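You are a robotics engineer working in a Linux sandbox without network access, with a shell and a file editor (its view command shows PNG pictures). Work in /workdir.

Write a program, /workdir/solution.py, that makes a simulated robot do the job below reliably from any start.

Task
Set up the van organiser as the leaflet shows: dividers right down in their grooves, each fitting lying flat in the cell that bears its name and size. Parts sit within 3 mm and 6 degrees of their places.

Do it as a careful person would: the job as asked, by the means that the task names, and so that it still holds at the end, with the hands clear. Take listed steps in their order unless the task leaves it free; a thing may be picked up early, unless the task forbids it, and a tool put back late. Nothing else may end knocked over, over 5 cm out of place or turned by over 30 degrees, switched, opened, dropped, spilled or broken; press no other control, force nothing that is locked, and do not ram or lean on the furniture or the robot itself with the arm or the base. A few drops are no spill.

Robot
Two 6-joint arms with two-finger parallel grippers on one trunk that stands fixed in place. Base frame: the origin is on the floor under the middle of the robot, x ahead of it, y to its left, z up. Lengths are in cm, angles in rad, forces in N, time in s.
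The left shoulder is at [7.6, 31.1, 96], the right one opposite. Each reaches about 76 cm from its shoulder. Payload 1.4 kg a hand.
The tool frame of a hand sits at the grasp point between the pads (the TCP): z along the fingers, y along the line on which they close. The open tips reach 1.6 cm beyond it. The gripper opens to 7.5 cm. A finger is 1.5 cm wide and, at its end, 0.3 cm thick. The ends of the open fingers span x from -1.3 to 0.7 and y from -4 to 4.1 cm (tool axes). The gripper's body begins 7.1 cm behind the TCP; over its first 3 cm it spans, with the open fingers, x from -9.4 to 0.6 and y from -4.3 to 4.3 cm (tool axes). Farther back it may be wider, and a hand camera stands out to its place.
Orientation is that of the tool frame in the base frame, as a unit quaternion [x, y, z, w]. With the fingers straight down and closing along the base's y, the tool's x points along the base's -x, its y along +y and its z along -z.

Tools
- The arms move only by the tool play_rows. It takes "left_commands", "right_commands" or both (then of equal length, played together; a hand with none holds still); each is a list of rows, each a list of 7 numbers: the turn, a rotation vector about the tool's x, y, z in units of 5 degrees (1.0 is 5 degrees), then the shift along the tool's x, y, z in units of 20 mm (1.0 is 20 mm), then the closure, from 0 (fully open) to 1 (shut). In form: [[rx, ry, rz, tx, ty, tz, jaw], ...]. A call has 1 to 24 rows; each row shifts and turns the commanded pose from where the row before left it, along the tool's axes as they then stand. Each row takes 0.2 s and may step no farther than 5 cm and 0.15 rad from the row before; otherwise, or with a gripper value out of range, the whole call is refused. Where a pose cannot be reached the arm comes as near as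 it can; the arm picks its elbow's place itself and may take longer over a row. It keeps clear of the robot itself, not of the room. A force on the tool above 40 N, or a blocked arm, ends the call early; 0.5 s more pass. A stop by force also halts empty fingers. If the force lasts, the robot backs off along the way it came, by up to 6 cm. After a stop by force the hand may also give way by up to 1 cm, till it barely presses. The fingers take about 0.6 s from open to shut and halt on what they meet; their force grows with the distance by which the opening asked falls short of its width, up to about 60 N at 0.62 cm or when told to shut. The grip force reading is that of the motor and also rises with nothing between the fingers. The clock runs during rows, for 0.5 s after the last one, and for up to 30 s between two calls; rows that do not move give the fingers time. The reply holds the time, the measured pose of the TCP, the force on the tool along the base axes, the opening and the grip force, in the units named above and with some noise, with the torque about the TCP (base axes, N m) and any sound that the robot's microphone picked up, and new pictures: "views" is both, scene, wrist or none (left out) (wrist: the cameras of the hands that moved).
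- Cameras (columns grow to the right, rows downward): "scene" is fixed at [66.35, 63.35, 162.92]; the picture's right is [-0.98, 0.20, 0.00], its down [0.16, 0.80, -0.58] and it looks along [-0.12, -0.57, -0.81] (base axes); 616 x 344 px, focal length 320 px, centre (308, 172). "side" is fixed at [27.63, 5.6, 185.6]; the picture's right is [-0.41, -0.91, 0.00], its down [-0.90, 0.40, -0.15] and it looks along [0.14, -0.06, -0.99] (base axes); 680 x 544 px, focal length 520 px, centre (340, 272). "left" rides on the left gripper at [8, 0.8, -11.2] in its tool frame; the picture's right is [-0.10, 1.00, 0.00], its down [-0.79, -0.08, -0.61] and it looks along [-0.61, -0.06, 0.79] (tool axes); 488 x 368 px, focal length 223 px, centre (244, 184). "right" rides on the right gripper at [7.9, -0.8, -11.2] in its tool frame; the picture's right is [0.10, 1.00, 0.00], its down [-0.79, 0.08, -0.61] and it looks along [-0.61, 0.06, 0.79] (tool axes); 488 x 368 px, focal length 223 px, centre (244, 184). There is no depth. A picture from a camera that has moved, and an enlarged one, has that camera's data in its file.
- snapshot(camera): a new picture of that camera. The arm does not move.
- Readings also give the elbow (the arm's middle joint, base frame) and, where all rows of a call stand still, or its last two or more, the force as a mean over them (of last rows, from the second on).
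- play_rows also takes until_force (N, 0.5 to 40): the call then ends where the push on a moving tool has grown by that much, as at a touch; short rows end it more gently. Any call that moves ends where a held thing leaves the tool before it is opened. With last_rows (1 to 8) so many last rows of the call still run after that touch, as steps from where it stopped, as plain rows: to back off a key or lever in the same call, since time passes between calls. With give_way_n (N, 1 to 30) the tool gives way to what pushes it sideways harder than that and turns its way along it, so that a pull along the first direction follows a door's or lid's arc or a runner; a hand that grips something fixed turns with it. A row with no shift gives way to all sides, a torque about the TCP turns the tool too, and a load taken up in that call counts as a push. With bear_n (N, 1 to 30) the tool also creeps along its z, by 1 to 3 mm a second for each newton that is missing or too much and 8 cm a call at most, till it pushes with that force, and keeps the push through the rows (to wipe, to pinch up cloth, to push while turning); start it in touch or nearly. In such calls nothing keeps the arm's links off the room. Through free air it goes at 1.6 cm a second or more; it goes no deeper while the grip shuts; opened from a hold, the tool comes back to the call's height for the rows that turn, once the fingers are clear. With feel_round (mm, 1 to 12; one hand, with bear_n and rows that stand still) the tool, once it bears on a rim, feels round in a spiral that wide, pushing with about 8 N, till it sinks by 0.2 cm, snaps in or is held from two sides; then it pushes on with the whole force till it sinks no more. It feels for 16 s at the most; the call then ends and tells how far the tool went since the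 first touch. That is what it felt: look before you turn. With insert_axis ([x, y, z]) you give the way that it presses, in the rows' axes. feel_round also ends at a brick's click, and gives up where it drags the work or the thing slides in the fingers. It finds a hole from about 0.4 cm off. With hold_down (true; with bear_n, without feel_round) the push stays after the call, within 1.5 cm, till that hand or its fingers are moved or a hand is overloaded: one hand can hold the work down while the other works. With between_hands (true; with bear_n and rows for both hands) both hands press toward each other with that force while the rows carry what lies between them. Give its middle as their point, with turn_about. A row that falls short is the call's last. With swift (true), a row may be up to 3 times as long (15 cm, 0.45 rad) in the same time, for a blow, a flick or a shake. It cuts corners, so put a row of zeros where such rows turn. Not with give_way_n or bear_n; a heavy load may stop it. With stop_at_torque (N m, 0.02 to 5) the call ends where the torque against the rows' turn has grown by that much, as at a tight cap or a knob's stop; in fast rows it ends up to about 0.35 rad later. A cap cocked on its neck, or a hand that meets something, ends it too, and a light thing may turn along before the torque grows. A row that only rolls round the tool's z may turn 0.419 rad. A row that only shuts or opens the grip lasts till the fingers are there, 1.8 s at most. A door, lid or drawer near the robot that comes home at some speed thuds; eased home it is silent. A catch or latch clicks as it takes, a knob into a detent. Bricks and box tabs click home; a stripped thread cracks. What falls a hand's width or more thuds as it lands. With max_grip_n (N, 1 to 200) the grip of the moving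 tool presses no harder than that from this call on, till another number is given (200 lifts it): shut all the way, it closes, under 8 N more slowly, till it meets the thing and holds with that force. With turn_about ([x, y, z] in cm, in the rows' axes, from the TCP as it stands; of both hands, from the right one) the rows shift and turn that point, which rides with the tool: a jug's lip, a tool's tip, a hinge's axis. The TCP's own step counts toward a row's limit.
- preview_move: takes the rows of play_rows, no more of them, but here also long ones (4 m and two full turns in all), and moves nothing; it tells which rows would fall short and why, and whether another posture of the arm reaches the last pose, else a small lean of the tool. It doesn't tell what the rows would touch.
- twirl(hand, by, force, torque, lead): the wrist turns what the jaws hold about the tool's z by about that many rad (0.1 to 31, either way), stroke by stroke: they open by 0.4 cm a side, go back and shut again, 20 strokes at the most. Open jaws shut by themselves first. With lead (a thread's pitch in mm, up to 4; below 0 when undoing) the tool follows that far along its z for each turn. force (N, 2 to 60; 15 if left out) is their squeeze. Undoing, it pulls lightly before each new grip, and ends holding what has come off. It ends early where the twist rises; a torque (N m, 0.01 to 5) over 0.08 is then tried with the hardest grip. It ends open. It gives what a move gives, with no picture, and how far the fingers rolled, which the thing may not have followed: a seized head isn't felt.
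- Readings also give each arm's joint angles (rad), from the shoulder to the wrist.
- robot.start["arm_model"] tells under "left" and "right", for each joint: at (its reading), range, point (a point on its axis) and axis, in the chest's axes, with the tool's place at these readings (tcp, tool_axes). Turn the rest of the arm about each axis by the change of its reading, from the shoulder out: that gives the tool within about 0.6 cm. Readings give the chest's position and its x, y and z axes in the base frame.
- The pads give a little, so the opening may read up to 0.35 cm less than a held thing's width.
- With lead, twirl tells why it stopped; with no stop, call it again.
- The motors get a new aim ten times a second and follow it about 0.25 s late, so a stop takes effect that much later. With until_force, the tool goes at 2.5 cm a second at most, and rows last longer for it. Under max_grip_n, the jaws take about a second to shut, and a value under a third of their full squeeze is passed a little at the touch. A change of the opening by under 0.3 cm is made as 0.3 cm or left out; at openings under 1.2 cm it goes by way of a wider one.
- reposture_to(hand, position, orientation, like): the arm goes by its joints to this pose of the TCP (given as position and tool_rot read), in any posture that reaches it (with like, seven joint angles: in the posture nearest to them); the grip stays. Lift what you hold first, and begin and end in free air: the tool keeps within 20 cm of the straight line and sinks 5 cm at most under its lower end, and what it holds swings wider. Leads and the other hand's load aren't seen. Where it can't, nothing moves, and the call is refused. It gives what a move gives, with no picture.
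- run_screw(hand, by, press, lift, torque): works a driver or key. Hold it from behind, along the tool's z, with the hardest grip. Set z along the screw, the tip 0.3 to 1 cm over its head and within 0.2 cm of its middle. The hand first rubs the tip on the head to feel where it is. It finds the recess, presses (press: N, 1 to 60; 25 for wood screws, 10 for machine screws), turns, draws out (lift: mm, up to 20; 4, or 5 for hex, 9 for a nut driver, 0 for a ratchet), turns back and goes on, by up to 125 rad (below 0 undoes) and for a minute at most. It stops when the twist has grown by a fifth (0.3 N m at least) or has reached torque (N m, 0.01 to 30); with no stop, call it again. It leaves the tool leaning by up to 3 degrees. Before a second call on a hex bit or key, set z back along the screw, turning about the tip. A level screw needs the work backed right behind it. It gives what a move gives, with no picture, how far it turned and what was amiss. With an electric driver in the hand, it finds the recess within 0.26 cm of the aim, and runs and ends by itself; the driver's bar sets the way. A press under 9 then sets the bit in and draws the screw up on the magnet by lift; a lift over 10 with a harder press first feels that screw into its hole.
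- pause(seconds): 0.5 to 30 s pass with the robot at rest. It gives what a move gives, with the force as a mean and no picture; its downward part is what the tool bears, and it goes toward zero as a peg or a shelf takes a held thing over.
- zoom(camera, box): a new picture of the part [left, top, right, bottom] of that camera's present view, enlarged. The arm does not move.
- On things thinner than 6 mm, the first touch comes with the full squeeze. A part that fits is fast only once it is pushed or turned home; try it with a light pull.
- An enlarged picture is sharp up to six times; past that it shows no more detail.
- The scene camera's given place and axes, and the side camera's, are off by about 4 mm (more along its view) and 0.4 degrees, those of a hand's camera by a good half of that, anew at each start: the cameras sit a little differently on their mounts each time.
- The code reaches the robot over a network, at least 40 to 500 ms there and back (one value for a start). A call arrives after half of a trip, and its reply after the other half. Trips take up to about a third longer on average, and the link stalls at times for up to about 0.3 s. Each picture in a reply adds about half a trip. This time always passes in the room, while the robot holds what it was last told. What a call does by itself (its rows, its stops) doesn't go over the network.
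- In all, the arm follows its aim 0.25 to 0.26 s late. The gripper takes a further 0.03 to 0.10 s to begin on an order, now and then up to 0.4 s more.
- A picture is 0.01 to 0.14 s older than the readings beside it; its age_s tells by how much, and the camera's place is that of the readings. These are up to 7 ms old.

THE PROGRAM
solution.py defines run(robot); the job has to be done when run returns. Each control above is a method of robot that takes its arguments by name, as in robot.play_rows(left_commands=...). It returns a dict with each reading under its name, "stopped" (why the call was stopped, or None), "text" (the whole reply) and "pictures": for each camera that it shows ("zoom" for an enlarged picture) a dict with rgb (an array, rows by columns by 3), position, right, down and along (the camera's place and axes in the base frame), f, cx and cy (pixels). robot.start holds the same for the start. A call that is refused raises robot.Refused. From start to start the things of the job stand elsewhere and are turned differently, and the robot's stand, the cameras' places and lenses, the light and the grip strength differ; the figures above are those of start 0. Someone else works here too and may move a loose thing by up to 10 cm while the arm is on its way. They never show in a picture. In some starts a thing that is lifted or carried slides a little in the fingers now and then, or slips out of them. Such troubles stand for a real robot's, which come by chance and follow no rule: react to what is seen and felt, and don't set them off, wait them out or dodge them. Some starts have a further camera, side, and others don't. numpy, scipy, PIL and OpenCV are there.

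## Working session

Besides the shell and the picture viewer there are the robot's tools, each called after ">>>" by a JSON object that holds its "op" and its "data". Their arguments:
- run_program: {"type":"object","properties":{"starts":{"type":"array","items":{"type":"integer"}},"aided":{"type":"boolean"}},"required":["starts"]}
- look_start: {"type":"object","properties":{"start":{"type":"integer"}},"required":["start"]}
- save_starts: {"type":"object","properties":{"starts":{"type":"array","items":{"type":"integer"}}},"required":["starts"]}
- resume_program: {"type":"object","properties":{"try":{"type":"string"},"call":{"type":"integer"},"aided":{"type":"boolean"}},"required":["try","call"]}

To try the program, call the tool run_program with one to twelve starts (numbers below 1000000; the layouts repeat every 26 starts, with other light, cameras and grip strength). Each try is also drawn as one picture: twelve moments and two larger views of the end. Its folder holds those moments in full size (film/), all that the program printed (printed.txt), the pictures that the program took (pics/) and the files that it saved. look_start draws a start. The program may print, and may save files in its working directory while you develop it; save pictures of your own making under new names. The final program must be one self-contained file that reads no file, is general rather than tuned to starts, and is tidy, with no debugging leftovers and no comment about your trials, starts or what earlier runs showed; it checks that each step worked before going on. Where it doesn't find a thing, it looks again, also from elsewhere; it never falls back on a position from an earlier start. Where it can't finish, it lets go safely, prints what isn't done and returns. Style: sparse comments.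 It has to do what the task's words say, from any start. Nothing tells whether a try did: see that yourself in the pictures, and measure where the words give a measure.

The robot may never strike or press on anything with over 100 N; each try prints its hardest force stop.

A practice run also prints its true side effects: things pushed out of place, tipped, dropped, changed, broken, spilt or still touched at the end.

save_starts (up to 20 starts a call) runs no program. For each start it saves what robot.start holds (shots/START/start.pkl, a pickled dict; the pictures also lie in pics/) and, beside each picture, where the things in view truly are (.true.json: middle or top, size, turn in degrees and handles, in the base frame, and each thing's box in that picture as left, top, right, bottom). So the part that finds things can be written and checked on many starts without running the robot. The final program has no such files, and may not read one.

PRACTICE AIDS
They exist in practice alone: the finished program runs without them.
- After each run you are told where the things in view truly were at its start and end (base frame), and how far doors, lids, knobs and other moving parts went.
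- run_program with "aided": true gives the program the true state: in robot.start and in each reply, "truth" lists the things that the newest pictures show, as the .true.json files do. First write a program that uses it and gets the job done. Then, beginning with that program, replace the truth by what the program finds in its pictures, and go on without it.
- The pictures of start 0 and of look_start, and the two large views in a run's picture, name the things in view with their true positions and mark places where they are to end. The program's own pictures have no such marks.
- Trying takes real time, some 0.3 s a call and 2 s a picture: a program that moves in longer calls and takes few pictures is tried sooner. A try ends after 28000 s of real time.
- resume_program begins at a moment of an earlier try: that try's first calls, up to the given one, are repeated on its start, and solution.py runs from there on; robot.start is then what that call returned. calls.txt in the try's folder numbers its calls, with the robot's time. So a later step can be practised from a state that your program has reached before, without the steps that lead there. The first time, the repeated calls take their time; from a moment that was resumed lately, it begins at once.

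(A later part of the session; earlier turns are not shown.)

```bash
cd /workdir; sed -n 1,170p runs/019_start8/log.txt | cut -c1-200
```

```text
origin [ 51.3 -13.   73.2] [ 52.  -13.   73.2]
      look right [ 7.13 -1.7  -8.88] [399 399 513 513] 
      look right [ 3.36 -8.46  2.5 ] [246 421 349 567] 
      look right [ 5.35 -2.46  2.64] [403 403 513 513] 
      look right [ 6.34 -1.69 -1.39] [195 353 270 490] 
      look right [-1.03  3.35 -0.03] [376 377 483 484] 
      look right no tray [109 349 156 473] 
      look right [ 3.59 -1.25  1.62] [532 538 685 691] 
      look right [-1.34 -3.39 -1.14] [149 255 246 410] 
      look right [-1.42 -4.12 11.59] [109 200 168 280] 
      look right [-0.32  7.76 -4.08] [13 13 48 48] 
      look right [-2.62  1.55 -2.88] [102 105 145 149] 
      look right no tray  
      look right [ 2.31  1.05 -2.79] [336 342 369 375] 
      look left [ 0.21 -1.21  9.1 ] [468 472 552 630] 
      look left [ 0.82 -3.65  0.61] [343 344 430 431] 
      look left [-1.25  1.47 -1.11] [458 458 520 520] 
      look left [-1.54  0.04 -0.46] [521 525 663 669] 
      look left [-0.07  0.58  0.75] [495 497 620 622] 
      look left [-1.6  -2.28 -0.19] [292 296 433 444] 
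      look left [ 0.27 -1.18 -0.32] [374 378 511 536] 
      look left no tray  
      look left no tray  
      look left [-0.96 -0.09  0.14] [188 189 263 264] 
      look left no tray  
      look left [ 0.35 -0.66 -0.23] [339 343 439 447] 
leaflet 94.08 20.0 8.0 -3.0
spots [[-17.3 -18.2   0.8  29.1  22.6  17.3  13.3  23.3  16.8  12.7   9.1]
 [-15.9 -32.7   1.   11.4  12.1   9.7   9.   20.5  15.9  11.6   8.8]
 [ -4.2 -39.9   1.3  -1.8  21.4  16.   12.6  12.7  17.2  12.3   9.4]
 [  8.7  23.6   1.   -1.8  -1.4  11.1   6.8  -1.3   5.1  12.4   7.7]
 [  9.8 -36.9   1.   -1.8   5.9   4.8   6.3  -1.3  11.5   8.9   8.3]
 [ 18.8 -31.9  -0.2  -1.8  -1.4   9.    6.1  -1.3   6.9  11.7   6.1]
 [-12.5 -44.1   0.1  -1.8   7.3   9.9  10.9   6.7   9.5   9.8   9.2]
 [ 22.4  30.1  -0.2  -1.8  -1.4  10.8   6.5  -1.3  -1.   10.9   7.9]]
      look right no tray  
    1 inspect coupling 22 0.79 d [ -2.1  -0.5   8.   -3.4 -19.8  -7.7] ERR [ -4.1 -13.8  -0.6] yaw -0.9 tilt 20/22
      look right no tray [ 97 196 178 309] 
    2 inspect coupling 22 0.93 d [ 0.3 -1.1  0.8  0.  -1.5 -0.1] ERR [ -3.  -13.6   0.3] yaw -1.1 tilt 22/22
PUT coupling 22 right 2.9 from [-12.3 -44.3   1. ] to [-10.5 -24.    1.3] w 2.596 z [ 0.01  0.17 -0.99] 187.9
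      look right no tray  
    3 home coupling 22 0.64 d [ 5.4  9.3 -0.2  0.  -0.1  0.4] ERR [-12.9  -9.6   2.1] yaw -0.6 tilt 22/22
      look right no tray  
    4 home coupling 22 0.59 d [-1.3 -1.  -0.1  0.   0.1 -0.2] ERR [-11.7 -10.7   1.5] yaw -0.8 tilt 22/22
    at [ 0.1 -0.5 -0.1  0.2  0.3  0.1]
    shut 2.47 2.596 [-1.4  0.4  0.4 -0.1 -0.1  0. ]
      look right no tray [ 42  88 112 166] 
    5 grip coupling 22 0.19 d [-0.   0.1  0.7 -0.   1.4  0.1] ERR [-2.  -7.4 -1.5] yaw 1.3 tilt 1/1
      look right no tray [ 30  81 105 158] 
      look left [ 1.09 -0.19  0.43] [47 47 59 59] 
    6 grip coupling 22 0.31 d [-0.1 -0.5 -2.3 -0.1 -1.8  1.1] ERR [-2.4 -6.8 -3.8] yaw 1.6 tilt 2/1
    7 grip coupling 22 0.31 d [-0.1 -0.5 -2.3 -0.1 -1.8  1.1] ERR [-2.4 -6.8 -3.8] yaw 1.6 tilt 2/1
      look right [-1.4   0.19 -1.18] [ 0  0 55 67] 
    8 grip coupling 22 0.19 d [ 0.1  0.   0.2 -0.   0.3 -0.1] ERR [-2.  -6.7 -2.8] yaw 0.9 tilt 0/2
TROUBLE placing coupling 22 the coupling 22 has slid in the fingers
      look right no tray [ 30  83 105 160] 
    9 grip coupling 22 0.24 d [-0.1  0.1 -0.  -0.  -0.1  0.1] ERR [-1.1 -7.7 -1.9] yaw 1.1 tilt 0/2
      look right no tray [ 43  86 113 163] 
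      look left [ 0.12 -1.15 -0.04] [42 42 53 53] 
    10 grip coupling 22 0.26 d [-0.5 -0.6 -2.4 -0.1 -2.5  1.3] ERR [-1.7 -7.1 -4.3] yaw 2.2 tilt 3/2
    11 grip coupling 22 0.26 d [-0.5 -0.6 -2.4 -0.1 -2.5  1.3] ERR [-1.7 -7.1 -4.3] yaw 2.2 tilt 3/2
      look right [-0.38  0.04 -0.32] [ 0  0 58 70] 
    12 grip coupling 22 0.24 d [ 0.   0.   0.8 -0.   1.8  0.2] ERR [-1.8 -7.3 -1.9] yaw 0.2 tilt 2/2
    down [-0.3 -0.1  0.4  0.2  0.2  0. ] [0.2, -0.2, 2.2]
      look left no tray  
    13 inspect coupling 15 0.92 d [-0.5 -0.8  0.  -0.  -0.1 -0.5] ERR [ 3.7  0.2 -0.3] yaw 0.3 tilt 0/68
ROUND
      look left [0.86 0.74 0.77] [228 228 346 361] 
      look left [-0.22 -1.71 -0.99] [49 49 93 93] 
    14 inspect divider 0.97 d [-0.3  0.6  0.7  0.1  0.2  0.1] ERR [-0.3  0.6  0.7] yaw 0.1 tilt 0/0
    15 inspect divider 0.97 d [-0.3  0.6  0.7  0.1  0.2  0.1] ERR [-0.3  0.6  0.7] yaw 0.1 tilt 0/0
PUT divider right 0.2 from [-8.5 23.1  1.9] to [  5.  -11.9   2.2] w 0.2 z [ 0.44  0.   -0.9 ] 283.3
      look right [ 4.98 -0.53  0.27] [114 173 187 289] 
    16 home divider 0.00 d [0. 0. 0. 0. 0. 0.] ERR [-0.3  0.6  0.7] yaw 0.1 tilt 0/0
TROUBLE divider the divider has gone
      look left [-3.52  0.04 -1.26] [273 310 410 471] 
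      look left [-0.62  0.05 -0.41] [216 219 285 327] 
    17 inspect divider 0.98 d [ 0.5 -0.7 -1.  -1.5  0.1 -0.2] ERR [ 0.2 -0.  -0.3] yaw -0.0 tilt 1/0
    18 inspect divider 0.98 d [ 0.5 -0.7 -1.  -1.5  0.1 -0.2] ERR [ 0.2 -0.  -0.3] yaw -0.0 tilt 1/0
PUT divider right 1.9 from [-8.5 23.   1.8] to [  5.  -12.    2.2] w 0.2 z [ 0.72 -0.02 -0.7 ] 319.3
      look right no tray [ 28  50  73 147] 
    19 home divider 0.00 d [ 0.  0.  0. -0.  0. -0.] ERR [ 0.2 -0.  -0.3] yaw -0.0 tilt 1/0
TROUBLE divider the divider has gone
      look left [ 1.22  0.04 -0.91] [ 68  68 129 129] 
      look left [ 0.14 -1.01 -0.49] [51 51 94 95] 
    20 inspect divider 0.98 d [-0.8  0.5  0.9  1.5 -0.2  0.1] ERR [-0.6  0.4  0.6] yaw 0.1 tilt 0/0
    21 inspect divider 0.98 d [-0.8  0.5  0.9  1.5 -0.2  0.1] ERR [-0.6  0.4  0.6] yaw 0.1 tilt 0/0
PUT divider right 3.7 from [-8.6 23.   1.9] to [  5.  -12.    2.2] w 0.2 z [ 0.31  0.   -0.95] 354.5
      look right [ 1.84 -0.71 -1.08] [129 183 201 286] 
    22 home divider 0.00 d [ 0.  0.  0. -0. -0.  0.] ERR [-0.6  0.4  0.6] yaw 0.1 tilt 0/0
TROUBLE divider the divider has gone
      look left [-1.97  0.11 -0.14] [275 312 415 474] 
      look left [-0.48  0.59 -0.38] [208 209 276 316] 
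    23 inspect divider 0.99 d [ 0.5 -0.4 -1.2 -1.   0.1 -0.1] ERR [-0.   0.1 -0.6] yaw 0.0 tilt 1/0
    24 inspect divider 0.99 d [ 0.5 -0.4 -1.2 -1.   0.1 -0.1] ERR [-0.   0.1 -0.6] yaw 0.0 tilt 1/0
PUT divider left 1.2 from [-8.5 23.   1.7] to [-5.1  9.   2.2] w 0.2 z [ 0.37 -0.01 -0.93] 390.7
      look left [-1.    0.03  0.88] [176 192 272 298] 
    25 home divider 0.95 d [ 0.1 -0.2  0.1  0.8  0.  -0.1] ERR [ 0.1 -0.2 -0.5] yaw -0.1 tilt 0/0
      look left [-0.72 -0.09  1.  ] [123 146 200 240] 
    26 home divider 0.93 d [ 0.1  0.   0.2  0.2 -0.   0.1] ERR [ 0.2 -0.1 -0.3] yaw -0.0 tilt 0/0
    at [ 1.3  0.6  1.  -0.  -0.   0.1]
    shut 0.15 0.2 [ 1.2  0.6  0.9  0.  -0.   0.1]
      look left [-0.08  0.69 -0.11] [306 314 460 473] 
      look right [-2.34  7.67  1.93] [219 219 292 297] 
    27 grip divider 0.91 d [ 0.7  0.   0.9 -0.  -0.3 -0. ] ERR [ 0.2 -0.1 -1. ] yaw -0.3 tilt 0/1 tray [ 0.5 -0.5] -0.0/0
      look left [ 0.59 -0.49 -0.19] [252 261 390 414] 
      look right [-2.37 -6.87  2.26] [130 242 190 330] 
    28 grip divider 0.79 d [ 2.3 -0.2 -9.6 -0.   0.2 -0. ] ERR [  3.1  -0.1 -10. ] yaw -0.0 tilt 4/5 tray [ 0.2 -0.3] 0.0/0
TROUBLE placing divider the hand met something
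      look left [-1.15  0.32 -0.3 ] [309 319 472 484] 
      look right [-2.08  7.02  1.93] [211 214 285 291] 
    29 grip divider 0.95 d [-2.2  0.2  9.8  0.  -0.1  0. ] ERR [ 0.8 -0.6 -0.6] yaw -0.2 tilt 1/1 tray [ 0.8 -0.8] 0.0/0
      look left [ 0.79 -0.15  0.15] [244 253 364 402] 
      look right [-1.99 -7.32  2.16] [126 231 185 316] 
    30 grip divider 0.65 d [-3.  -0.1 -8.8 -0.   2.  -0. ] ERR [-1.2 -0.2 -9. ] yaw 0.3 tilt 2/4 tray [ 0.5 -0.5] -0.1/0
TROUBLE placing divider the hand met something
      look left [-1.08 -0.08 -0.05] [307 317 456 469] 
      look right [-1.84  7.59  2.07] [246 249 319 325] 
    31 grip divider 0.89 d [ 2.6  0.2  8.9 -0.  -2.   0. ] ERR [ 0.6 -0.3 -0.3] yaw 0.0 tilt 2/2 tray [ 0.8 -0.6] -0.0/0
      look left [ 1.01 -0.11 -0.16] [259 270 398 423] 
      look right [-2.51 -6.71  1.88] [144 260 207 348] 
    32 grip divider 0.78 d [ 2.5 -0.2 -9.2 -0.   0.1 -0. ] ERR [ 3.8  0.4 -9.6] yaw 0.2 tilt 4/5 tray [ 0.2 -0.2] 0.0/0
TROUBLE placing divider the hand met something
      look left [-0.76  0.08  0.05] [304 315 467 480] 
      look right no tray [111 269 151 354] 
    33 grip divider 0.83 d [-0.1  0.1  4.1 -0.  -0.1 -0. ] ERR [ 2.7  0.3 -5.4] yaw -0.4 tilt 0/1 tray [ 0.6 -0.4] -0.0/0
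      look left [ 0.88 -0.06  0.04] [268 282 408 440] 
      look right [-2.92 -5.11  1.81] [134 234 194 317] 
    34 grip divider 0.78 d [-0.3 -0.1 -3.9 -0.   0.3 -0. ] ERR [ 3.  -0.  -9.1] yaw 0.2 tilt 4/5 tray [-0. -0.] -0.0/0
    slot 0.4 [-0.4  0.4 -0.6] [0.2 0.1 0. ] [-1.0, 1.6, 3.3] ERR [ 3.4  0.4 -9.7] yaw -0.1 tilt 5/5 tray [-0. -0.] -0.0/0
    slot 0.42 [-0.4  0.3  0.4] [-0.3 -0.1  0.2] [9.1, -6.8, -2.1] ERR [ 4.1  0.1 -8.7] yaw -0.1 tilt 5/5 tray [-0. -0.] -0.0/0
    slot 1.3 [0.3 0.5 3.7] [-0.4  0.1 -0. ] [2.1, -2.7, 6.9] ERR [ 4.3  1.5 -9.4] yaw 0.2 tilt 5/5 tray [-0. -0.] -0.0/0
    slot 2.3 [ 1.7 -2.6 13.7] [ 0.4 -0.7  0.1] [-11.9, 9.7, 4.8] ERR [  2.9   0.3 -10. ] yaw -0.2 tilt 1/2 tray [-0. -0.] -0.0/0
      look left [-0.97 -0.04  0.43] [255 267 396 419] 
      look right [-2.52 -5.64  2.08] [114 188 176 279] 
    35 grip divider 0.79 d [ 0.4 -0.  -1.1 -0.   0.1 -0. ] ERR [  2.9  -0.4 -10.7] yaw -0.3 tilt 1/2 tray [ 0.5 -0.5] 0.0/0
    ends [-0.89 -2.8  25.85 -0.89 -3.37 26.73]
TROUBLE placing divider the divider is not in its groove
      look left [-0.14  0.47 -0.41] [312 319 472 481] 
      look right [-2.42  7.24  2.09] [223 224 297 301] 
    36 grip divider 0.95 d [-2.6  0.2 10.2  0.  -0.3  0. ] ERR [ 0.5 -0.6 -0. ] yaw 0.1 tilt 1/1 tray [ 0.7 -0.6] 0.1/0
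      look left [ 0.68 -0.47 -0.05] [258 269 397 421] 
      look right [-1.87 -6.65  2.36] [134 249 199 338] 
    37 grip divider 0.79 d [ 2.1 -0.2 -9.6 -0.   0.1 -0. ] ERR [ 3.1  0.1 -9.2] yaw 0.4 tilt 5/5 tray [ 0.4 -0.2] 0.0/0
TROUBLE placing divider the hand met something
      look left [-0.79  0.41  0.13] [309 316 472 482] 
      look right [-2.04  7.6   2.02] [220 220 295 297] 
    38 grip divider 0.95 d [-2.2  0.2  9.6  0.  -0.1  0. ] ERR [ 0.6 -0.2 -0.4] yaw -0.3 tilt 0/1 tray [ 0.8 -0.6] 0.0/0
      look left [ 0.81 -0.48 -0.19] [256 269 394 421] 
      look right [-2.38 -6.32  2.33] [136 249 200 339] 
    39 grip divider 0.78 d [ 2.3 -0.2 -9.6 -0.   0.1 -0. ] ERR [ 3.5  0.7 -9.6] yaw 0.2 tilt 4/4 tray [0.2 0.1] 0.0/0
TROUBLE placing divider the hand met something
      look left [-0.58  0.4  -0.13] [308 317 469 481] 
      look right [-1.77 -6.94  2.33] [145 275 212 359] 
    40 grip divider 0.78 d [ 0.5  0.   1.5 -0.  -0.1  0. ] ERR [ 3.6  0.1 -8.2] yaw -0.3 tilt 0/1 tray [ 0.5 -0.4] 0.0/0
      look left [ 0.39 -0.3   0.16] [272 282 420 439] 
      look right [-1.97 -6.68  2.31] [136 240 198 327] 
    41 grip divider 0.79 d [-0.8 -0.  -0.9 -0.   0.1  0. ] ERR [ 2.9  0.9 -9.6] yaw 0.2 tilt 4/4 tray [ 0.3 -0.1] -0.0/0
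    slot 0.4 [ 0.8 -1.5  0.1] [ 0.2  0.1 -0.2] [-8.3, 9.2, -0.6] ERR [ 3.9 -0.4 -9. ] yaw 0.1 tilt 5/5 tray [ 0.3 -0.1] -0.0/0
    slot 0.42 [ 0.9 -0.1  0.8] [ 0.2 -0.  -0.2] [10.8, -9.2, -1.5] ERR [ 3.8 -0.1 -8.5] yaw 0.0 tilt 5/5 tray [ 0.3 -0.1] -0.0/0
    slot 1.3 [-1.2  0.8  3.8] [-0.1  0.2 -0. ] [2.8, -0.4, 7.3] ERR [ 3.1  0.6 -9.4] yaw 0.1 tilt 5/5 tray [ 0.3 -0.1] -0.0/0
    slot 2.3 [ 1.  -3.2 13.5] [ 0.2 -0.6  0.2] [-11.7, 10.1, 5.2] ERR [  2.6  -0.5 -10.2] yaw 0.7 tilt 1/1 tray [ 0.3 -0.1] -0.0/0
      look left [-0.2   0.29  0.71] [260 269 396 421] 
      look right [-2.56 -6.97  2.28] [119 203 180 295] 
    42 grip divider 0.79 d [ 0.6 -0.  -1.  -0.   0.2 -0. ] ERR [  2.9  -0.6 -10.7] yaw 0.6 tilt 0/1 tray [ 0.6 -0.5] 0.1/0
    ends [-0.95 -2.68 25.95 -0.95 -3.52 26.56]
TROUBLE placing divider the divider is not in its groove
TROUBLE divider the divider could not be set down
```

```bash
cd /workdir; cat > dev/q1.py <<'EOF'
import sys,re,numpy as np
for run in sys.argv[1:]:
    Q=[];
    for l in open(f'/workdir/runs/{run}/log.txt'):
        m=re.match(r'\s+look (\w+) (no tray|\[.*?\]) \[(.*?)\]',l)
        if m: Q.append([*map(int,m.group(3).split()),m.group(2)!='no tray', np.abs(np.array(m.group(2)[1:-1].split(),float)).max() if m.group(2)!='no tray' else -1])
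    Q=np.array(Q);big=Q[:,1]>60
    print(run,len(Q),'printed share hist',np.histogram(Q[big,0]/Q[big,1],np.arange(0,1.01,.1).tolist())[0],'all',np.histogram(Q[big,2]/Q[big,3],np.arange(0,1.01,.1).tolist())[0])
    print('  small:',[(int(a),int(b),int(c),int(d),f) for a,b,c,d,e,f in Q[~big].tolist()][:60])
EOF
python3 dev/q1.py 019_start4 019_start22 019_start1 019_start8 018_start7 018_start3; ls -la runs/019_start4/
```

```text
019_start4 176 printed share hist [  0   0   0   0   0   0   0   2   8 121] all [  0   0   0   0   0   0   0   3  23 105]
  small: [(14, 14, 57, 57, 4.0), (46, 46, 126, 131, 3.25), (0, 0, 100, 126, 5.29), (0, 0, 94, 118, 1.13), (55, 55, 108, 143, 0.7), (17, 17, 70, 76, 3.91), (31, 31, 65, 65, 1.18), (28, 29, 123, 134, 2.88), (19, 19, 103, 123, 1.42), (18, 19, 104, 117, 3.08), (8, 10, 79, 102, 3.8), (22, 33, 99, 113, 2.76), (1, 1, 71, 76, 0.98), (20, 22, 83, 88, 3.45), (11, 16, 60, 67, 5.61), (13, 13, 83, 83, 1.89), (31, 31, 109, 112, 1.88), (21, 21, 83, 86, 1.38), (15, 15, 54, 57, 1.74), (0, 0, 60, 85, -1.0), (0, 0, 38, 58, -1.0), (0, 0, 78, 102, 4.92), (40, 40, 113, 113, 0.76), (20, 20, 81, 84, 1.11), (59, 59, 102, 102, 0.92), (9, 9, 49, 64, 1.23), (10, 13, 49, 55, 3.4), (41, 41, 77, 98, 1.09), (26, 31, 99, 131, 2.19), (17, 23, 63, 89, -1.0), (53, 54, 100, 103, 0.72), (44, 48, 161, 168, 1.66), (28, 28, 126, 140, 2.01), (54, 54, 91, 91, 0.33), (0, 0, 98, 124, 3.05), (0, 0, 94, 126, -1.0), (0, 0, 18, 73, -1.0), (0, 0, 82, 127, -1.0), (0, 0, 110, 123, 10.49), (51, 51, 172, 173, 0.78), (51, 51, 104, 104, 0.87), (40, 40, 86, 87, 0.86), (47, 47, 143, 158, 0.71), (0, 2, 59, 91, -1.0), (32, 33, 186, 205, 1.55)]
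019_start22 151 printed share hist [ 0  0  0  0  0  2  1  1  8 89] all [ 0  0  0  0  0  0  1  3 27 70]
  small: [(15, 15, 60, 60, 4.23), (57, 59, 118, 130, 1.09), (0, 0, 108, 134, 5.28), (0, 0, 97, 118, 0.64), (27, 27, 88, 109, 0.5), (39, 45, 85, 123, 1.08), (39, 47, 93, 128, 0.23), (50, 50, 102, 127, 0.65), (42, 42, 77, 79, 7.17), (33, 45, 109, 145, 1.09), (9, 15, 70, 76, 2.7), (29, 31, 106, 123, 1.4), (3, 3, 45, 45, -1.0), (30, 49, 107, 132, 1.28), (32, 44, 92, 105, 1.34), (13, 29, 54, 71, 3.16), (17, 26, 73, 84, 4.07), (6, 17, 49, 60, 4.2), (0, 0, 45, 47, -1.0), (22, 23, 58, 82, -1.0), (0, 0, 45, 53, -1.0), (38, 38, 100, 101, 2.17), (0, 0, 73, 95, 6.98), (27, 27, 78, 78, 1.14), (0, 0, 73, 104, -1.0), (0, 0, 40, 48, -1.0), (13, 41, 63, 129, -1.0), (0, 0, 37, 64, -1.0), (58, 58, 103, 111, 1.56), (51, 53, 97, 107, 0.34), (11, 19, 85, 112, 0.45), (44, 50, 99, 116, 1.17), (35, 36, 86, 94, 1.25), (34, 34, 78, 89, 0.51), (33, 34, 98, 108, 1.87), (18, 21, 71, 82, 1.18), (30, 30, 68, 87, 1.54), (0, 0, 78, 87, 3.59), (0, 0, 60, 69, 1.71), (26, 27, 75, 76, 4.95), (44, 57, 185, 203, 2.54), (40, 46, 122, 138, 1.13), (51, 55, 70, 110, 4.66), (0, 0, 96, 107, 2.93), (0, 0, 75, 84, 8.76), (53, 53, 108, 112, 0.49), (3, 3, 49, 49, 1.72), (30, 30, 109, 112, 1.27), (23, 23, 84, 85, 0.56), (54, 54, 116, 116, 0.63)]
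019_start1 138 printed share hist [ 0  0  0  0 17 63 17  3  5 20] all [ 0  0  0  0  1 68 28  4  9 15]
  small: [(9, 9, 41, 41, -1.0), (19, 19, 55, 55, 1.29), (44, 48, 119, 144, 3.19), (0, 0, 48, 49, 9.5), (32, 46, 99, 113, 7.0), (0, 0, 80, 119, -1.0), (30, 38, 69, 119, -1.0), (40, 53, 89, 133, 4.4), (31, 42, 66, 121, 0.42), (32, 41, 68, 122, 0.65), (30, 41, 68, 121, -1.0), (0, 0, 126, 148, 13.08), (0, 0, 130, 150, 0.61)]
019_start8 75 printed share hist [ 0  0  0  3  3 14  2  1  3 41] all [ 0  0  0  1  1 10 10  1  6 38]
  small: [(13, 13, 48, 48, 7.76), (47, 47, 59, 59, 1.09), (0, 0, 55, 67, 1.4), (42, 42, 53, 53, 1.15), (0, 0, 58, 70, 0.38), (49, 49, 93, 93, 1.71), (28, 50, 73, 147, -1.0), (51, 51, 94, 95, 1.01)]
018_start7 242 printed share hist [  0   0   0   0   0   0   0   0   0 171] all [  0   0   0   0   0   0   0   1   6 164]
  small: [(31, 31, 64, 64, 1.36), (11, 11, 54, 54, -1.0), (54, 54, 73, 106, 1.58), (50, 50, 155, 173, 2.18), (0, 0, 95, 117, -1.0), (33, 33, 106, 106, 1.39), (8, 8, 43, 43, -1.0), (30, 30, 120, 134, -1.0), (43, 45, 134, 142, 0.31), (14, 14, 95, 110, -1.0), (47, 47, 128, 133, 0.9), (31, 31, 93, 96, 1.27), (29, 30, 90, 95, -1.0), (18, 18, 72, 74, -1.0), (2, 2, 60, 60, -1.0), (0, 0, 90, 101, -1.0), (53, 53, 128, 129, 1.46), (30, 30, 65, 76, -1.0), (21, 21, 67, 67, -1.0), (27, 27, 77, 77, -1.0), (0, 0, 100, 115, -1.0), (0, 0, 78, 102, -1.0), (46, 46, 100, 109, 0.3), (20, 20, 104, 128, -1.0), (0, 0, 94, 123, -1.0), (52, 52, 117, 135, 1.57), (33, 33, 89, 101, 1.41), (44, 44, 120, 124, 0.91), (17, 17, 80, 85, -1.0), (48, 48, 110, 128, 1.63), (5, 40, 57, 104, -1.0), (48, 48, 116, 124, 1.02), (12, 12, 73, 76, -1.0), (35, 35, 85, 98, 0.89), (38, 38, 113, 119, 1.55), (36, 36, 104, 107, 3.08), (54, 54, 118, 135, 3.04), (46, 46, 103, 114, 1.37), (51, 51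, 102, 107, 1.52), (36, 36, 104, 104, 1.13), (41, 41, 120, 124, 1.21), (31, 31, 87, 89, 0.85), (32, 39, 165, 172, 2.02), (42, 42, 113, 113, 1.27), (39, 39, 114, 123, 0.8), (31, 31, 87, 91, 0.57), (55, 56, 160, 164, 0.43), (10, 10, 75, 76, -1.0), (45, 45, 163, 169, 1.19), (0, 0, 65, 73, -1.0), (43, 43, 94, 96, 0.69), (37, 37, 109, 145, 0.75), (0, 0, 90, 129, -1.0), (6, 6, 103, 152, -1.0), (0, 0, 49, 128, -1.0), (47, 47, 94, 95, 0.5), (14, 14, 88, 91, -1.0), (2, 2, 70, 78, -1.0), (1, 1, 70, 77, -1.0), (17, 17, 84, 91, -1.0)]
018_start3 268 printed share hist [  0   0   0   0   0   1   5  11  19 162] all [  0   0   0   0   0   0   2   9  28 159]
  small: [(14, 14, 52, 52, -1.0), (28, 29, 140, 163, -1.0), (0, 0, 91, 126, -1.0), (34, 34, 116, 125, 1.39), (58, 58, 126, 143, 1.35), (57, 58, 149, 161, 1.45), (43, 43, 46, 81, 3.06), (43, 48, 108, 123, 1.49), (37, 37, 84, 84, 0.87), (25, 36, 106, 124, -1.0), (26, 27, 84, 88, -1.0), (19, 19, 59, 59, -1.0), (36, 37, 71, 77, 2.12), (0, 0, 25, 226, -1.0), (0, 0, 39, 150, -1.0), (0, 0, 39, 139, -1.0), (0, 0, 26, 187, -1.0), (0, 0, 36, 126, -1.0), (0, 0, 23, 178, -1.0), (0, 0, 34, 153, -1.0), (0, 0, 13, 56, -1.0), (0, 0, 37, 77, -1.0), (33, 33, 74, 75, 1.67), (18, 18, 31, 83, -1.0), (0, 0, 25, 80, -1.0), (0, 0, 129, 205, -1.0), (0, 0, 82, 176, -1.0), (27, 29, 66, 68, -1.0), (11, 11, 43, 43, -1.0), (31, 31, 99, 100, 1.09), (13, 13, 47, 47, -1.0), (60, 60, 114, 121, 1.4), (39, 39, 173, 179, 1.38), (0, 0, 80, 89, -1.0), (57, 57, 123, 125, 0.68), (37, 37, 94, 101, 0.6), (15, 16, 133, 135, -1.0), (0, 0, 83, 83, -1.0), (50, 50, 111, 111, 0.32), (0, 0, 83, 111, -1.0), (0, 0, 34, 108, -1.0), (39, 40, 117, 121, 6.44), (25, 25, 97, 99, -1.0), (32, 32, 115, 127, 1.68), (0, 0, 61, 84, -1.0), (30, 30, 105, 122, -1.0), (20, 20, 70, 90, -1.0), (50, 50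, 122, 124, 0.96), (18, 18, 57, 57, -1.0), (0, 0, 62, 91, -1.0), (0, 0, 37, 79, -1.0), (26, 29, 113, 144, -1.0), (11, 11, 47, 47, -1.0), (38, 38, 96, 102, 1.37), (60, 60, 117, 119, 0.68), (59, 60, 127, 132, 2.34), (52, 54, 100, 105, 0.29), (53, 53, 97, 101, 0.68), (32, 54, 193, 218, 0.53), (14, 14, 79, 135, -1.0)]
total 205016
drwxr-xr-x  5 agent agent      4096 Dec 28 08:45 .
drwxr-xr-x 37 agent agent      4096 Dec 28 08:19 ..
-rw-r--r--  1 agent agent     22753 Jan  1  1970 calls.txt
-rw-r--r--  1 agent agent 208271145 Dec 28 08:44 dump.pkl
drwxr-xr-x  2 agent agent      4096 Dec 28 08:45 film
-rw-r--r--  1 agent agent   1525296 Jan  1  1970 film.png
-rw-r--r--  1 agent agent     40110 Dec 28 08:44 log.txt
drwxr-xr-x  2 agent agent      4096 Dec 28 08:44 n
drwxr-xr-x  2 agent agent     32768 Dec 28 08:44 pics
-rw-r--r--  1 agent agent        40 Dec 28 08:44 printed.txt
-rw-r--r--  1 agent agent        76 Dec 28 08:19 solution.py
```

```bash
cd /workdir; sed -n 425,448p runs/019_start4/log.txt | cut -c1-170; echo; sed -n 250,330p runs/019_start22/log.txt | cut -c1-170
```

```text
DONE tee 15 1 1458.0
      look right no tray  
    126 inspect elbow 15 0.88 d [-0.6  2.1  8.1 20.5  1.6  8.1] ERR [ 0.   0.1 -1.7] yaw -0.2 tilt 21/21
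PUT elbow 15 right 10.5 from [ 14.9 -35.9   0.8] to [-15.2  17.    1. ] w 4.552 z [ 0.76 -0.09 -0.64] 1464.0
      look right no tray  
    127 home elbow 15 0.90 d [-0.5 -0.7  0.6  0.2 -0.8 -0.8] ERR [ 1.  -0.7 -1.3] yaw -1.1 tilt 21/21
      look right no tray  
    128 home elbow 15 0.94 d [ 1.   0.8 -0.2 -0.   0.5  0.5] ERR [ 0.2  0.5 -1.3] yaw -0.6 tilt 21/21
    at [ 3.3  0.1  1.3 -0.   0.3  0.1]
    shut 4.29 4.552 [3.2 0.2 1.4 0.  0.3 0.1]
      look right no tray [  0   0  94 126] 
    129 grip elbow 15 0.83 d [-0.6 -0.9  0.6 -0.3  0.3  1. ] ERR [-0.1  1.2  0.6] yaw -0.2 tilt 2/2
      look right no tray [ 0  0 18 73] MISSING
TROUBLE placing elbow 15 the tray has moved
      look right [-0.01  0.44  0.07] [172 241 293 366] 
FIND TRAY [-0.14 -0.22  0.  ] False
      look right no tray [  0   0  82 127] 
    130 grip elbow 15 0.84 d [-0.1 -0.3  0.2  0.3  0.3  0.3] ERR [-0.6  1.6  0.9] yaw -0.0 tilt 1/1
      look right [-4.27 -2.51 10.49] [  0   0 110 123] 
    131 grip elbow 15 0.81 d [ 0.  -0.2 -0.2  0.2  0.   0.1] ERR [0.6 2.8 9.5] yaw -0.0 tilt 1/1
    down [ 1.1 -2.2  5.8 -4.2 -0.7 -0.2] [1.6, 2.0, 3.2]
      look left [-0.67 -0.3  -0.78] [ 51  51 172 173] 
    132 inspect elbow 15 0.82 d [ 0.2 -3.2  0.   0.   0.   0.4] ERR [ 0.1  0.5 -0.4] yaw 0.4 tilt 0/0
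PUT elbow 15 left 1.9 from [-14.9  17.    1. ] to [-6.6  8.6  1.4] w 1.93 z [ 0.07  0.23 -0.97] 1562.8

DONE divider 1 756.8
      look right no tray  
    63 inspect cross 22 0.87 d [  1.   -1.3   8.8   0.4 -12.1  -0.4] ERR [-2.1 -3.6  0.8] yaw 0.4 tilt 12/13
PUT cross 22 right 3.7 from [ -3.7 -44.5   1. ] to [-14.5 -30.    1.3] w 2.596 z [ 0.37  0.19 -0.91] 767.5
      look right no tray [ 0  0 45 47] 
    64 home cross 22 0.79 d [-0.5 -3.1  0.3 -0.9 -0.   0.3] ERR [ 0.8 -4.6  0.9] yaw 0.6 tilt 12/13
      look right no tray  
    65 home cross 22 0.77 d [ 0.   0.  -0.1 -0.1  0.1  0. ] ERR [ 0.8 -4.6  0.9] yaw 0.7 tilt 12/13
    at [ 0.2 -1.   0.7 -0.6 -0.2  0.5]
    shut 2.48 2.596 [ 0.2 -0.3  0.8 -0.7 -0.3  0.4]
      look right no tray [22 23 58 82] 
    66 grip cross 22 0.67 d [-0.  -0.6 -0.4  0.2 -0.  -0.5] ERR [ 2.5 -1.1 -0.1] yaw 0.5 tilt 1/1
      look right no tray [ 0  0 45 53] 
    67 grip cross 22 0.69 d [ 0.1 -0.3 -0.2  0.1 -0.1 -0.1] ERR [ 2.9 -1.5 -1.2] yaw 1.0 tilt 1/1
    down [ 0.1 -0.5  0.1 -0.5 -0.  -0.2] [4.5, 1.0, -4.4]
      look right [ 0.54  1.73 -2.17] [ 38  38 100 101] 
    68 inspect cross 22 0.87 d [-1.8  3.1  0.  -0.   0.  -0.6] ERR [-1.5 -1.  -0. ] yaw 0.4 tilt 0/0
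PUT cross 22 left 1.7 from [-14.8 -29.9   1.3] to [ 4.6 12.   1.7] w 2.596 z [ 0.43 -0.32 -0.84] 811.7
      look left no tray  
    69 home cross 22 0.79 d [ 0.  -0.4 -0.4  0.1  0.2 -0.2] ERR [-1.1 -1.3 -0.5] yaw 0.1 tilt 0/0
      look left no tray  
    70 home cross 22 0.73 d [ 0.1 -0.5  0.1  0.3  0.1  0.1] ERR [-0.7 -1.6 -0.3] yaw 0.2 tilt 0/0
    at [ 0.5  0.8  0.4 -0.9 -0.5  0.2]
    shut 2.48 2.596 [ 0.9  1.4  0.7 -1.1 -0.5  0.3]
      look left [-1.42  1.31 -0.67] [ 66  78 149 186] 
    71 grip cross 22 0.54 d [-0.   0.4 -0.3  1.   0.9 -0. ] ERR [-0.2 -0.4 -0.1] yaw -0.9 tilt 3/1 tray [ 0.  -0.7] -0.2/0
      look left [-6.98  5.86  3.93] [ 0  0 73 95] 
    72 grip cross 22 0.34 d [ 0.4 -0.1  2.3 -3.3 -0.2  0.7] ERR [ 1.5 -1.8 -5.6] yaw 1.5 tilt 5/23 tray [-0.5 -0.9] -0.3/0
TROUBLE placing cross 22 the cross 22 has slid in the fingers
      look left [-0.29  0.18 -1.06] [ 57  73 139 178] 
    73 grip cross 22 0.38 d [-0.2  0.9  1.6 -2.8 -0.8 -0.3] ERR [ 0.2 -2.1 -6.6] yaw 0.5 tilt 3/22 tray [-0.5 -1.3] -0.3/0
      look left [-0.2  -0.2   0.47] [ 70  75 152 180] 
      look right [-0.31 -1.51  0.5 ] [172 187 265 282] 
    74 grip cross 22 0.66 d [ -0.8   1.2   7.9 -18.    9.9  -3. ] ERR [ 0.5 -1.4 -0.5] yaw -3.9 tilt 21/21 tray [-0.4 -1.4] -0.2/0
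    75 grip cross 22 0.66 d [ -0.8   1.2   7.9 -18.    9.9  -3. ] ERR [ 0.5 -1.4 -0.5] yaw -3.9 tilt 21/21 tray [-0.4 -1.4] -0.2/0
      look left [ 0.76 -1.14 -0.13] [27 27 78 78] 
    76 grip cross 22 0.80 d [-0.   0.8  0.5 -1.3 -0.  -0.5] ERR [-0.4 -0.4 -0.1] yaw -0.8 tilt 1/1 tray [-0.8 -0.9] -0.2/0
    down [-0.1  0.4  0.9 -0.5 -0.4  0.1] [2.8, 0.8, 2.5]
      look left [-2.29 -2.53 -1.13] [167 183 244 265] 
    77 inspect cross 22 0.81 d [ 0.5 -0.6 -0.  -0.   0.   0.1] ERR [ 0.5  0.  -0. ] yaw -0.1 tilt 0/0 tray [ 0.2 -0.2] -0.1/0
DONE cross 22 2 902.6
      look right no tray  
    78 inspect tee 22 0.84 d [-0.4 -0.1  0.   0.  -0.  -0.2] ERR [-0.6 -4.3 -0. ] yaw -0.1 tilt 0/0
PUT tee 22 right 8.9 from [ 15.  -43.9   0.1] to [-15.2 -28.9   1.3] w 2.596 z [ 0.64  0.31 -0.71] 917.1
      look right no tray  
    79 home tee 22 0.54 d [ 1.4  5.1  0.4  0.4 -0.9 -1.9] ERR [ 4.2 -4.9  0.6] yaw -2.0 tilt 1/0
TROUBLE tee 22 the hand met something
      look right no tray  
    80 inspect tee 22 0.82 d [ 0.5 -4.8  1.2  0.   0.4  2.1] ERR [-0.  -5.9  1.8] yaw 0.1 tilt 1/0
PUT tee 22 right 8.8 from [ 15.1 -44.1   0.3] to [-14.5  20.3   1.3] w 2.596 z [ 0.71  0.36 -0.6 ] 937.6
      look right no tray  
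    81 home tee 22 0.75 d [-1.2 -0.  -0.  -0.3 -0.2  0.3] ERR [-0.2 -4.8  1.8] yaw 0.4 tilt 1/0
      look right no tray  
    82 home tee 22 0.71 d [-0.8  0.2 -0.1  0.3  0.1  0.1] ERR [-0.2 -4.   1.6] yaw 0.4 tilt 1/0
    at [ 0.6 -1.1 -0.1 -0.9 -1.1  0.5]
    shut 2.44 2.596 [ 0.4 -0.6  0.3 -1.2 -1.1  0.4]
      look right no tray [  0   0  73 104] 
    83 grip tee 22 0.60 d [-0.3  0.7 -0.7 -1.2 -0.7  0.7] ERR [ 0.2  1.  -0.6] yaw -0.3 tilt 2/1
      look right no tray [ 0  0 40 48] 
    84 grip tee 22 0.57 d [-0.8  0.9 -0.1  0.1  0.2  0.9] ERR [ 0.7  2.3 -0.3] yaw 0.8 tilt 0/1
    down [ 0.5 -0.   0.1  0.5  0.  -0.4] [0.6, 1.0, 2.1]
      look left [ 2.21 -0.2  -0.19] [107 110 162 170] 
    85 inspect tee 22 0.81 d [ 2.2 -1.2 -0.  -0.   0.  -1.5] ERR [-0.5  0.8 -0. ] yaw -0.5 tilt 0/0
PUT tee 22 left 1.7 from [-14.6  20.1   1.3] to [3.3 1.5 1.7] w 2.596 z [-0.05 -0.52 -0.85] 1000.5
      look left no tray [ 13  41  63 129] 
    86 home tee 22 0.89 d [ 0.7  0.2  0.1 -0.   0.3  0.1] ERR [-0.3  0.2  0. ] yaw -0.5 tilt 0/0
      look left no tray [ 0  0 37 64] 
    87 home tee 22 0.95 d [ 0.8 -0.   0.1  0.2 -0.   0.1] ERR [-0.3 -0.7  0.1] yaw -0.3 tilt 0/0
    at [ 0.9 -0.7  1.2  0.3  0.2  0.3]
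    shut 2.46 2.596 [ 0.8 -0.7  1.   0.3  0.3  0.3]
      look left [-1.56 -0.14 -0.2 ] [ 58  58 103 111] 
    88 grip tee 22 0.85 d [-0.7  0.2  0.4 -0.  -0.5 -0.5] ERR [0.2 0.4 0.1] yaw -0.3 tilt 0/0 tray [0.2 0. ] -0.1/0
      look left [ 0.34  0.22 -0.14] [ 51  53  97 107] 
    89 grip tee 22 0.88 d [ 0.2 -0.   0.4 -0.1  0.2 -0.1] ERR [-0.2  0.6  0.1] yaw -0.4 tilt 1/1 tray [0.  0.2] -0.1/0
    down [ 0.5 -0.4  0.7  0.  -0.5  0.2] [-7.2, 4.3, 2.7]
      look left [-3.41  0.04 -0.52] [176 218 239 290] 
    90 inspect tee 22 0.83 d [ 1.9 -0.2 -0.   0.   0.   0.7] ERR [ 2.3 -0.4 -0. ] yaw -0.3 tilt 0/0 tray [ 2.  -0.3] 0.0/0
DONE tee 22 3 1055.5
      look left no tray  
    91 inspect elbow 22 0.79 d [-0.4  3.3  0.9  2.1 -0.8  4.5] ERR [4.  3.2 0.6] yaw -0.8 tilt 2/0
PUT elbow 22 left 6.9 from [14.2 36.8  1.4] to [ -4.  -10.8   1.7] w 2.596 z [ 0.52  0.27 -0.81] 1061.6
```

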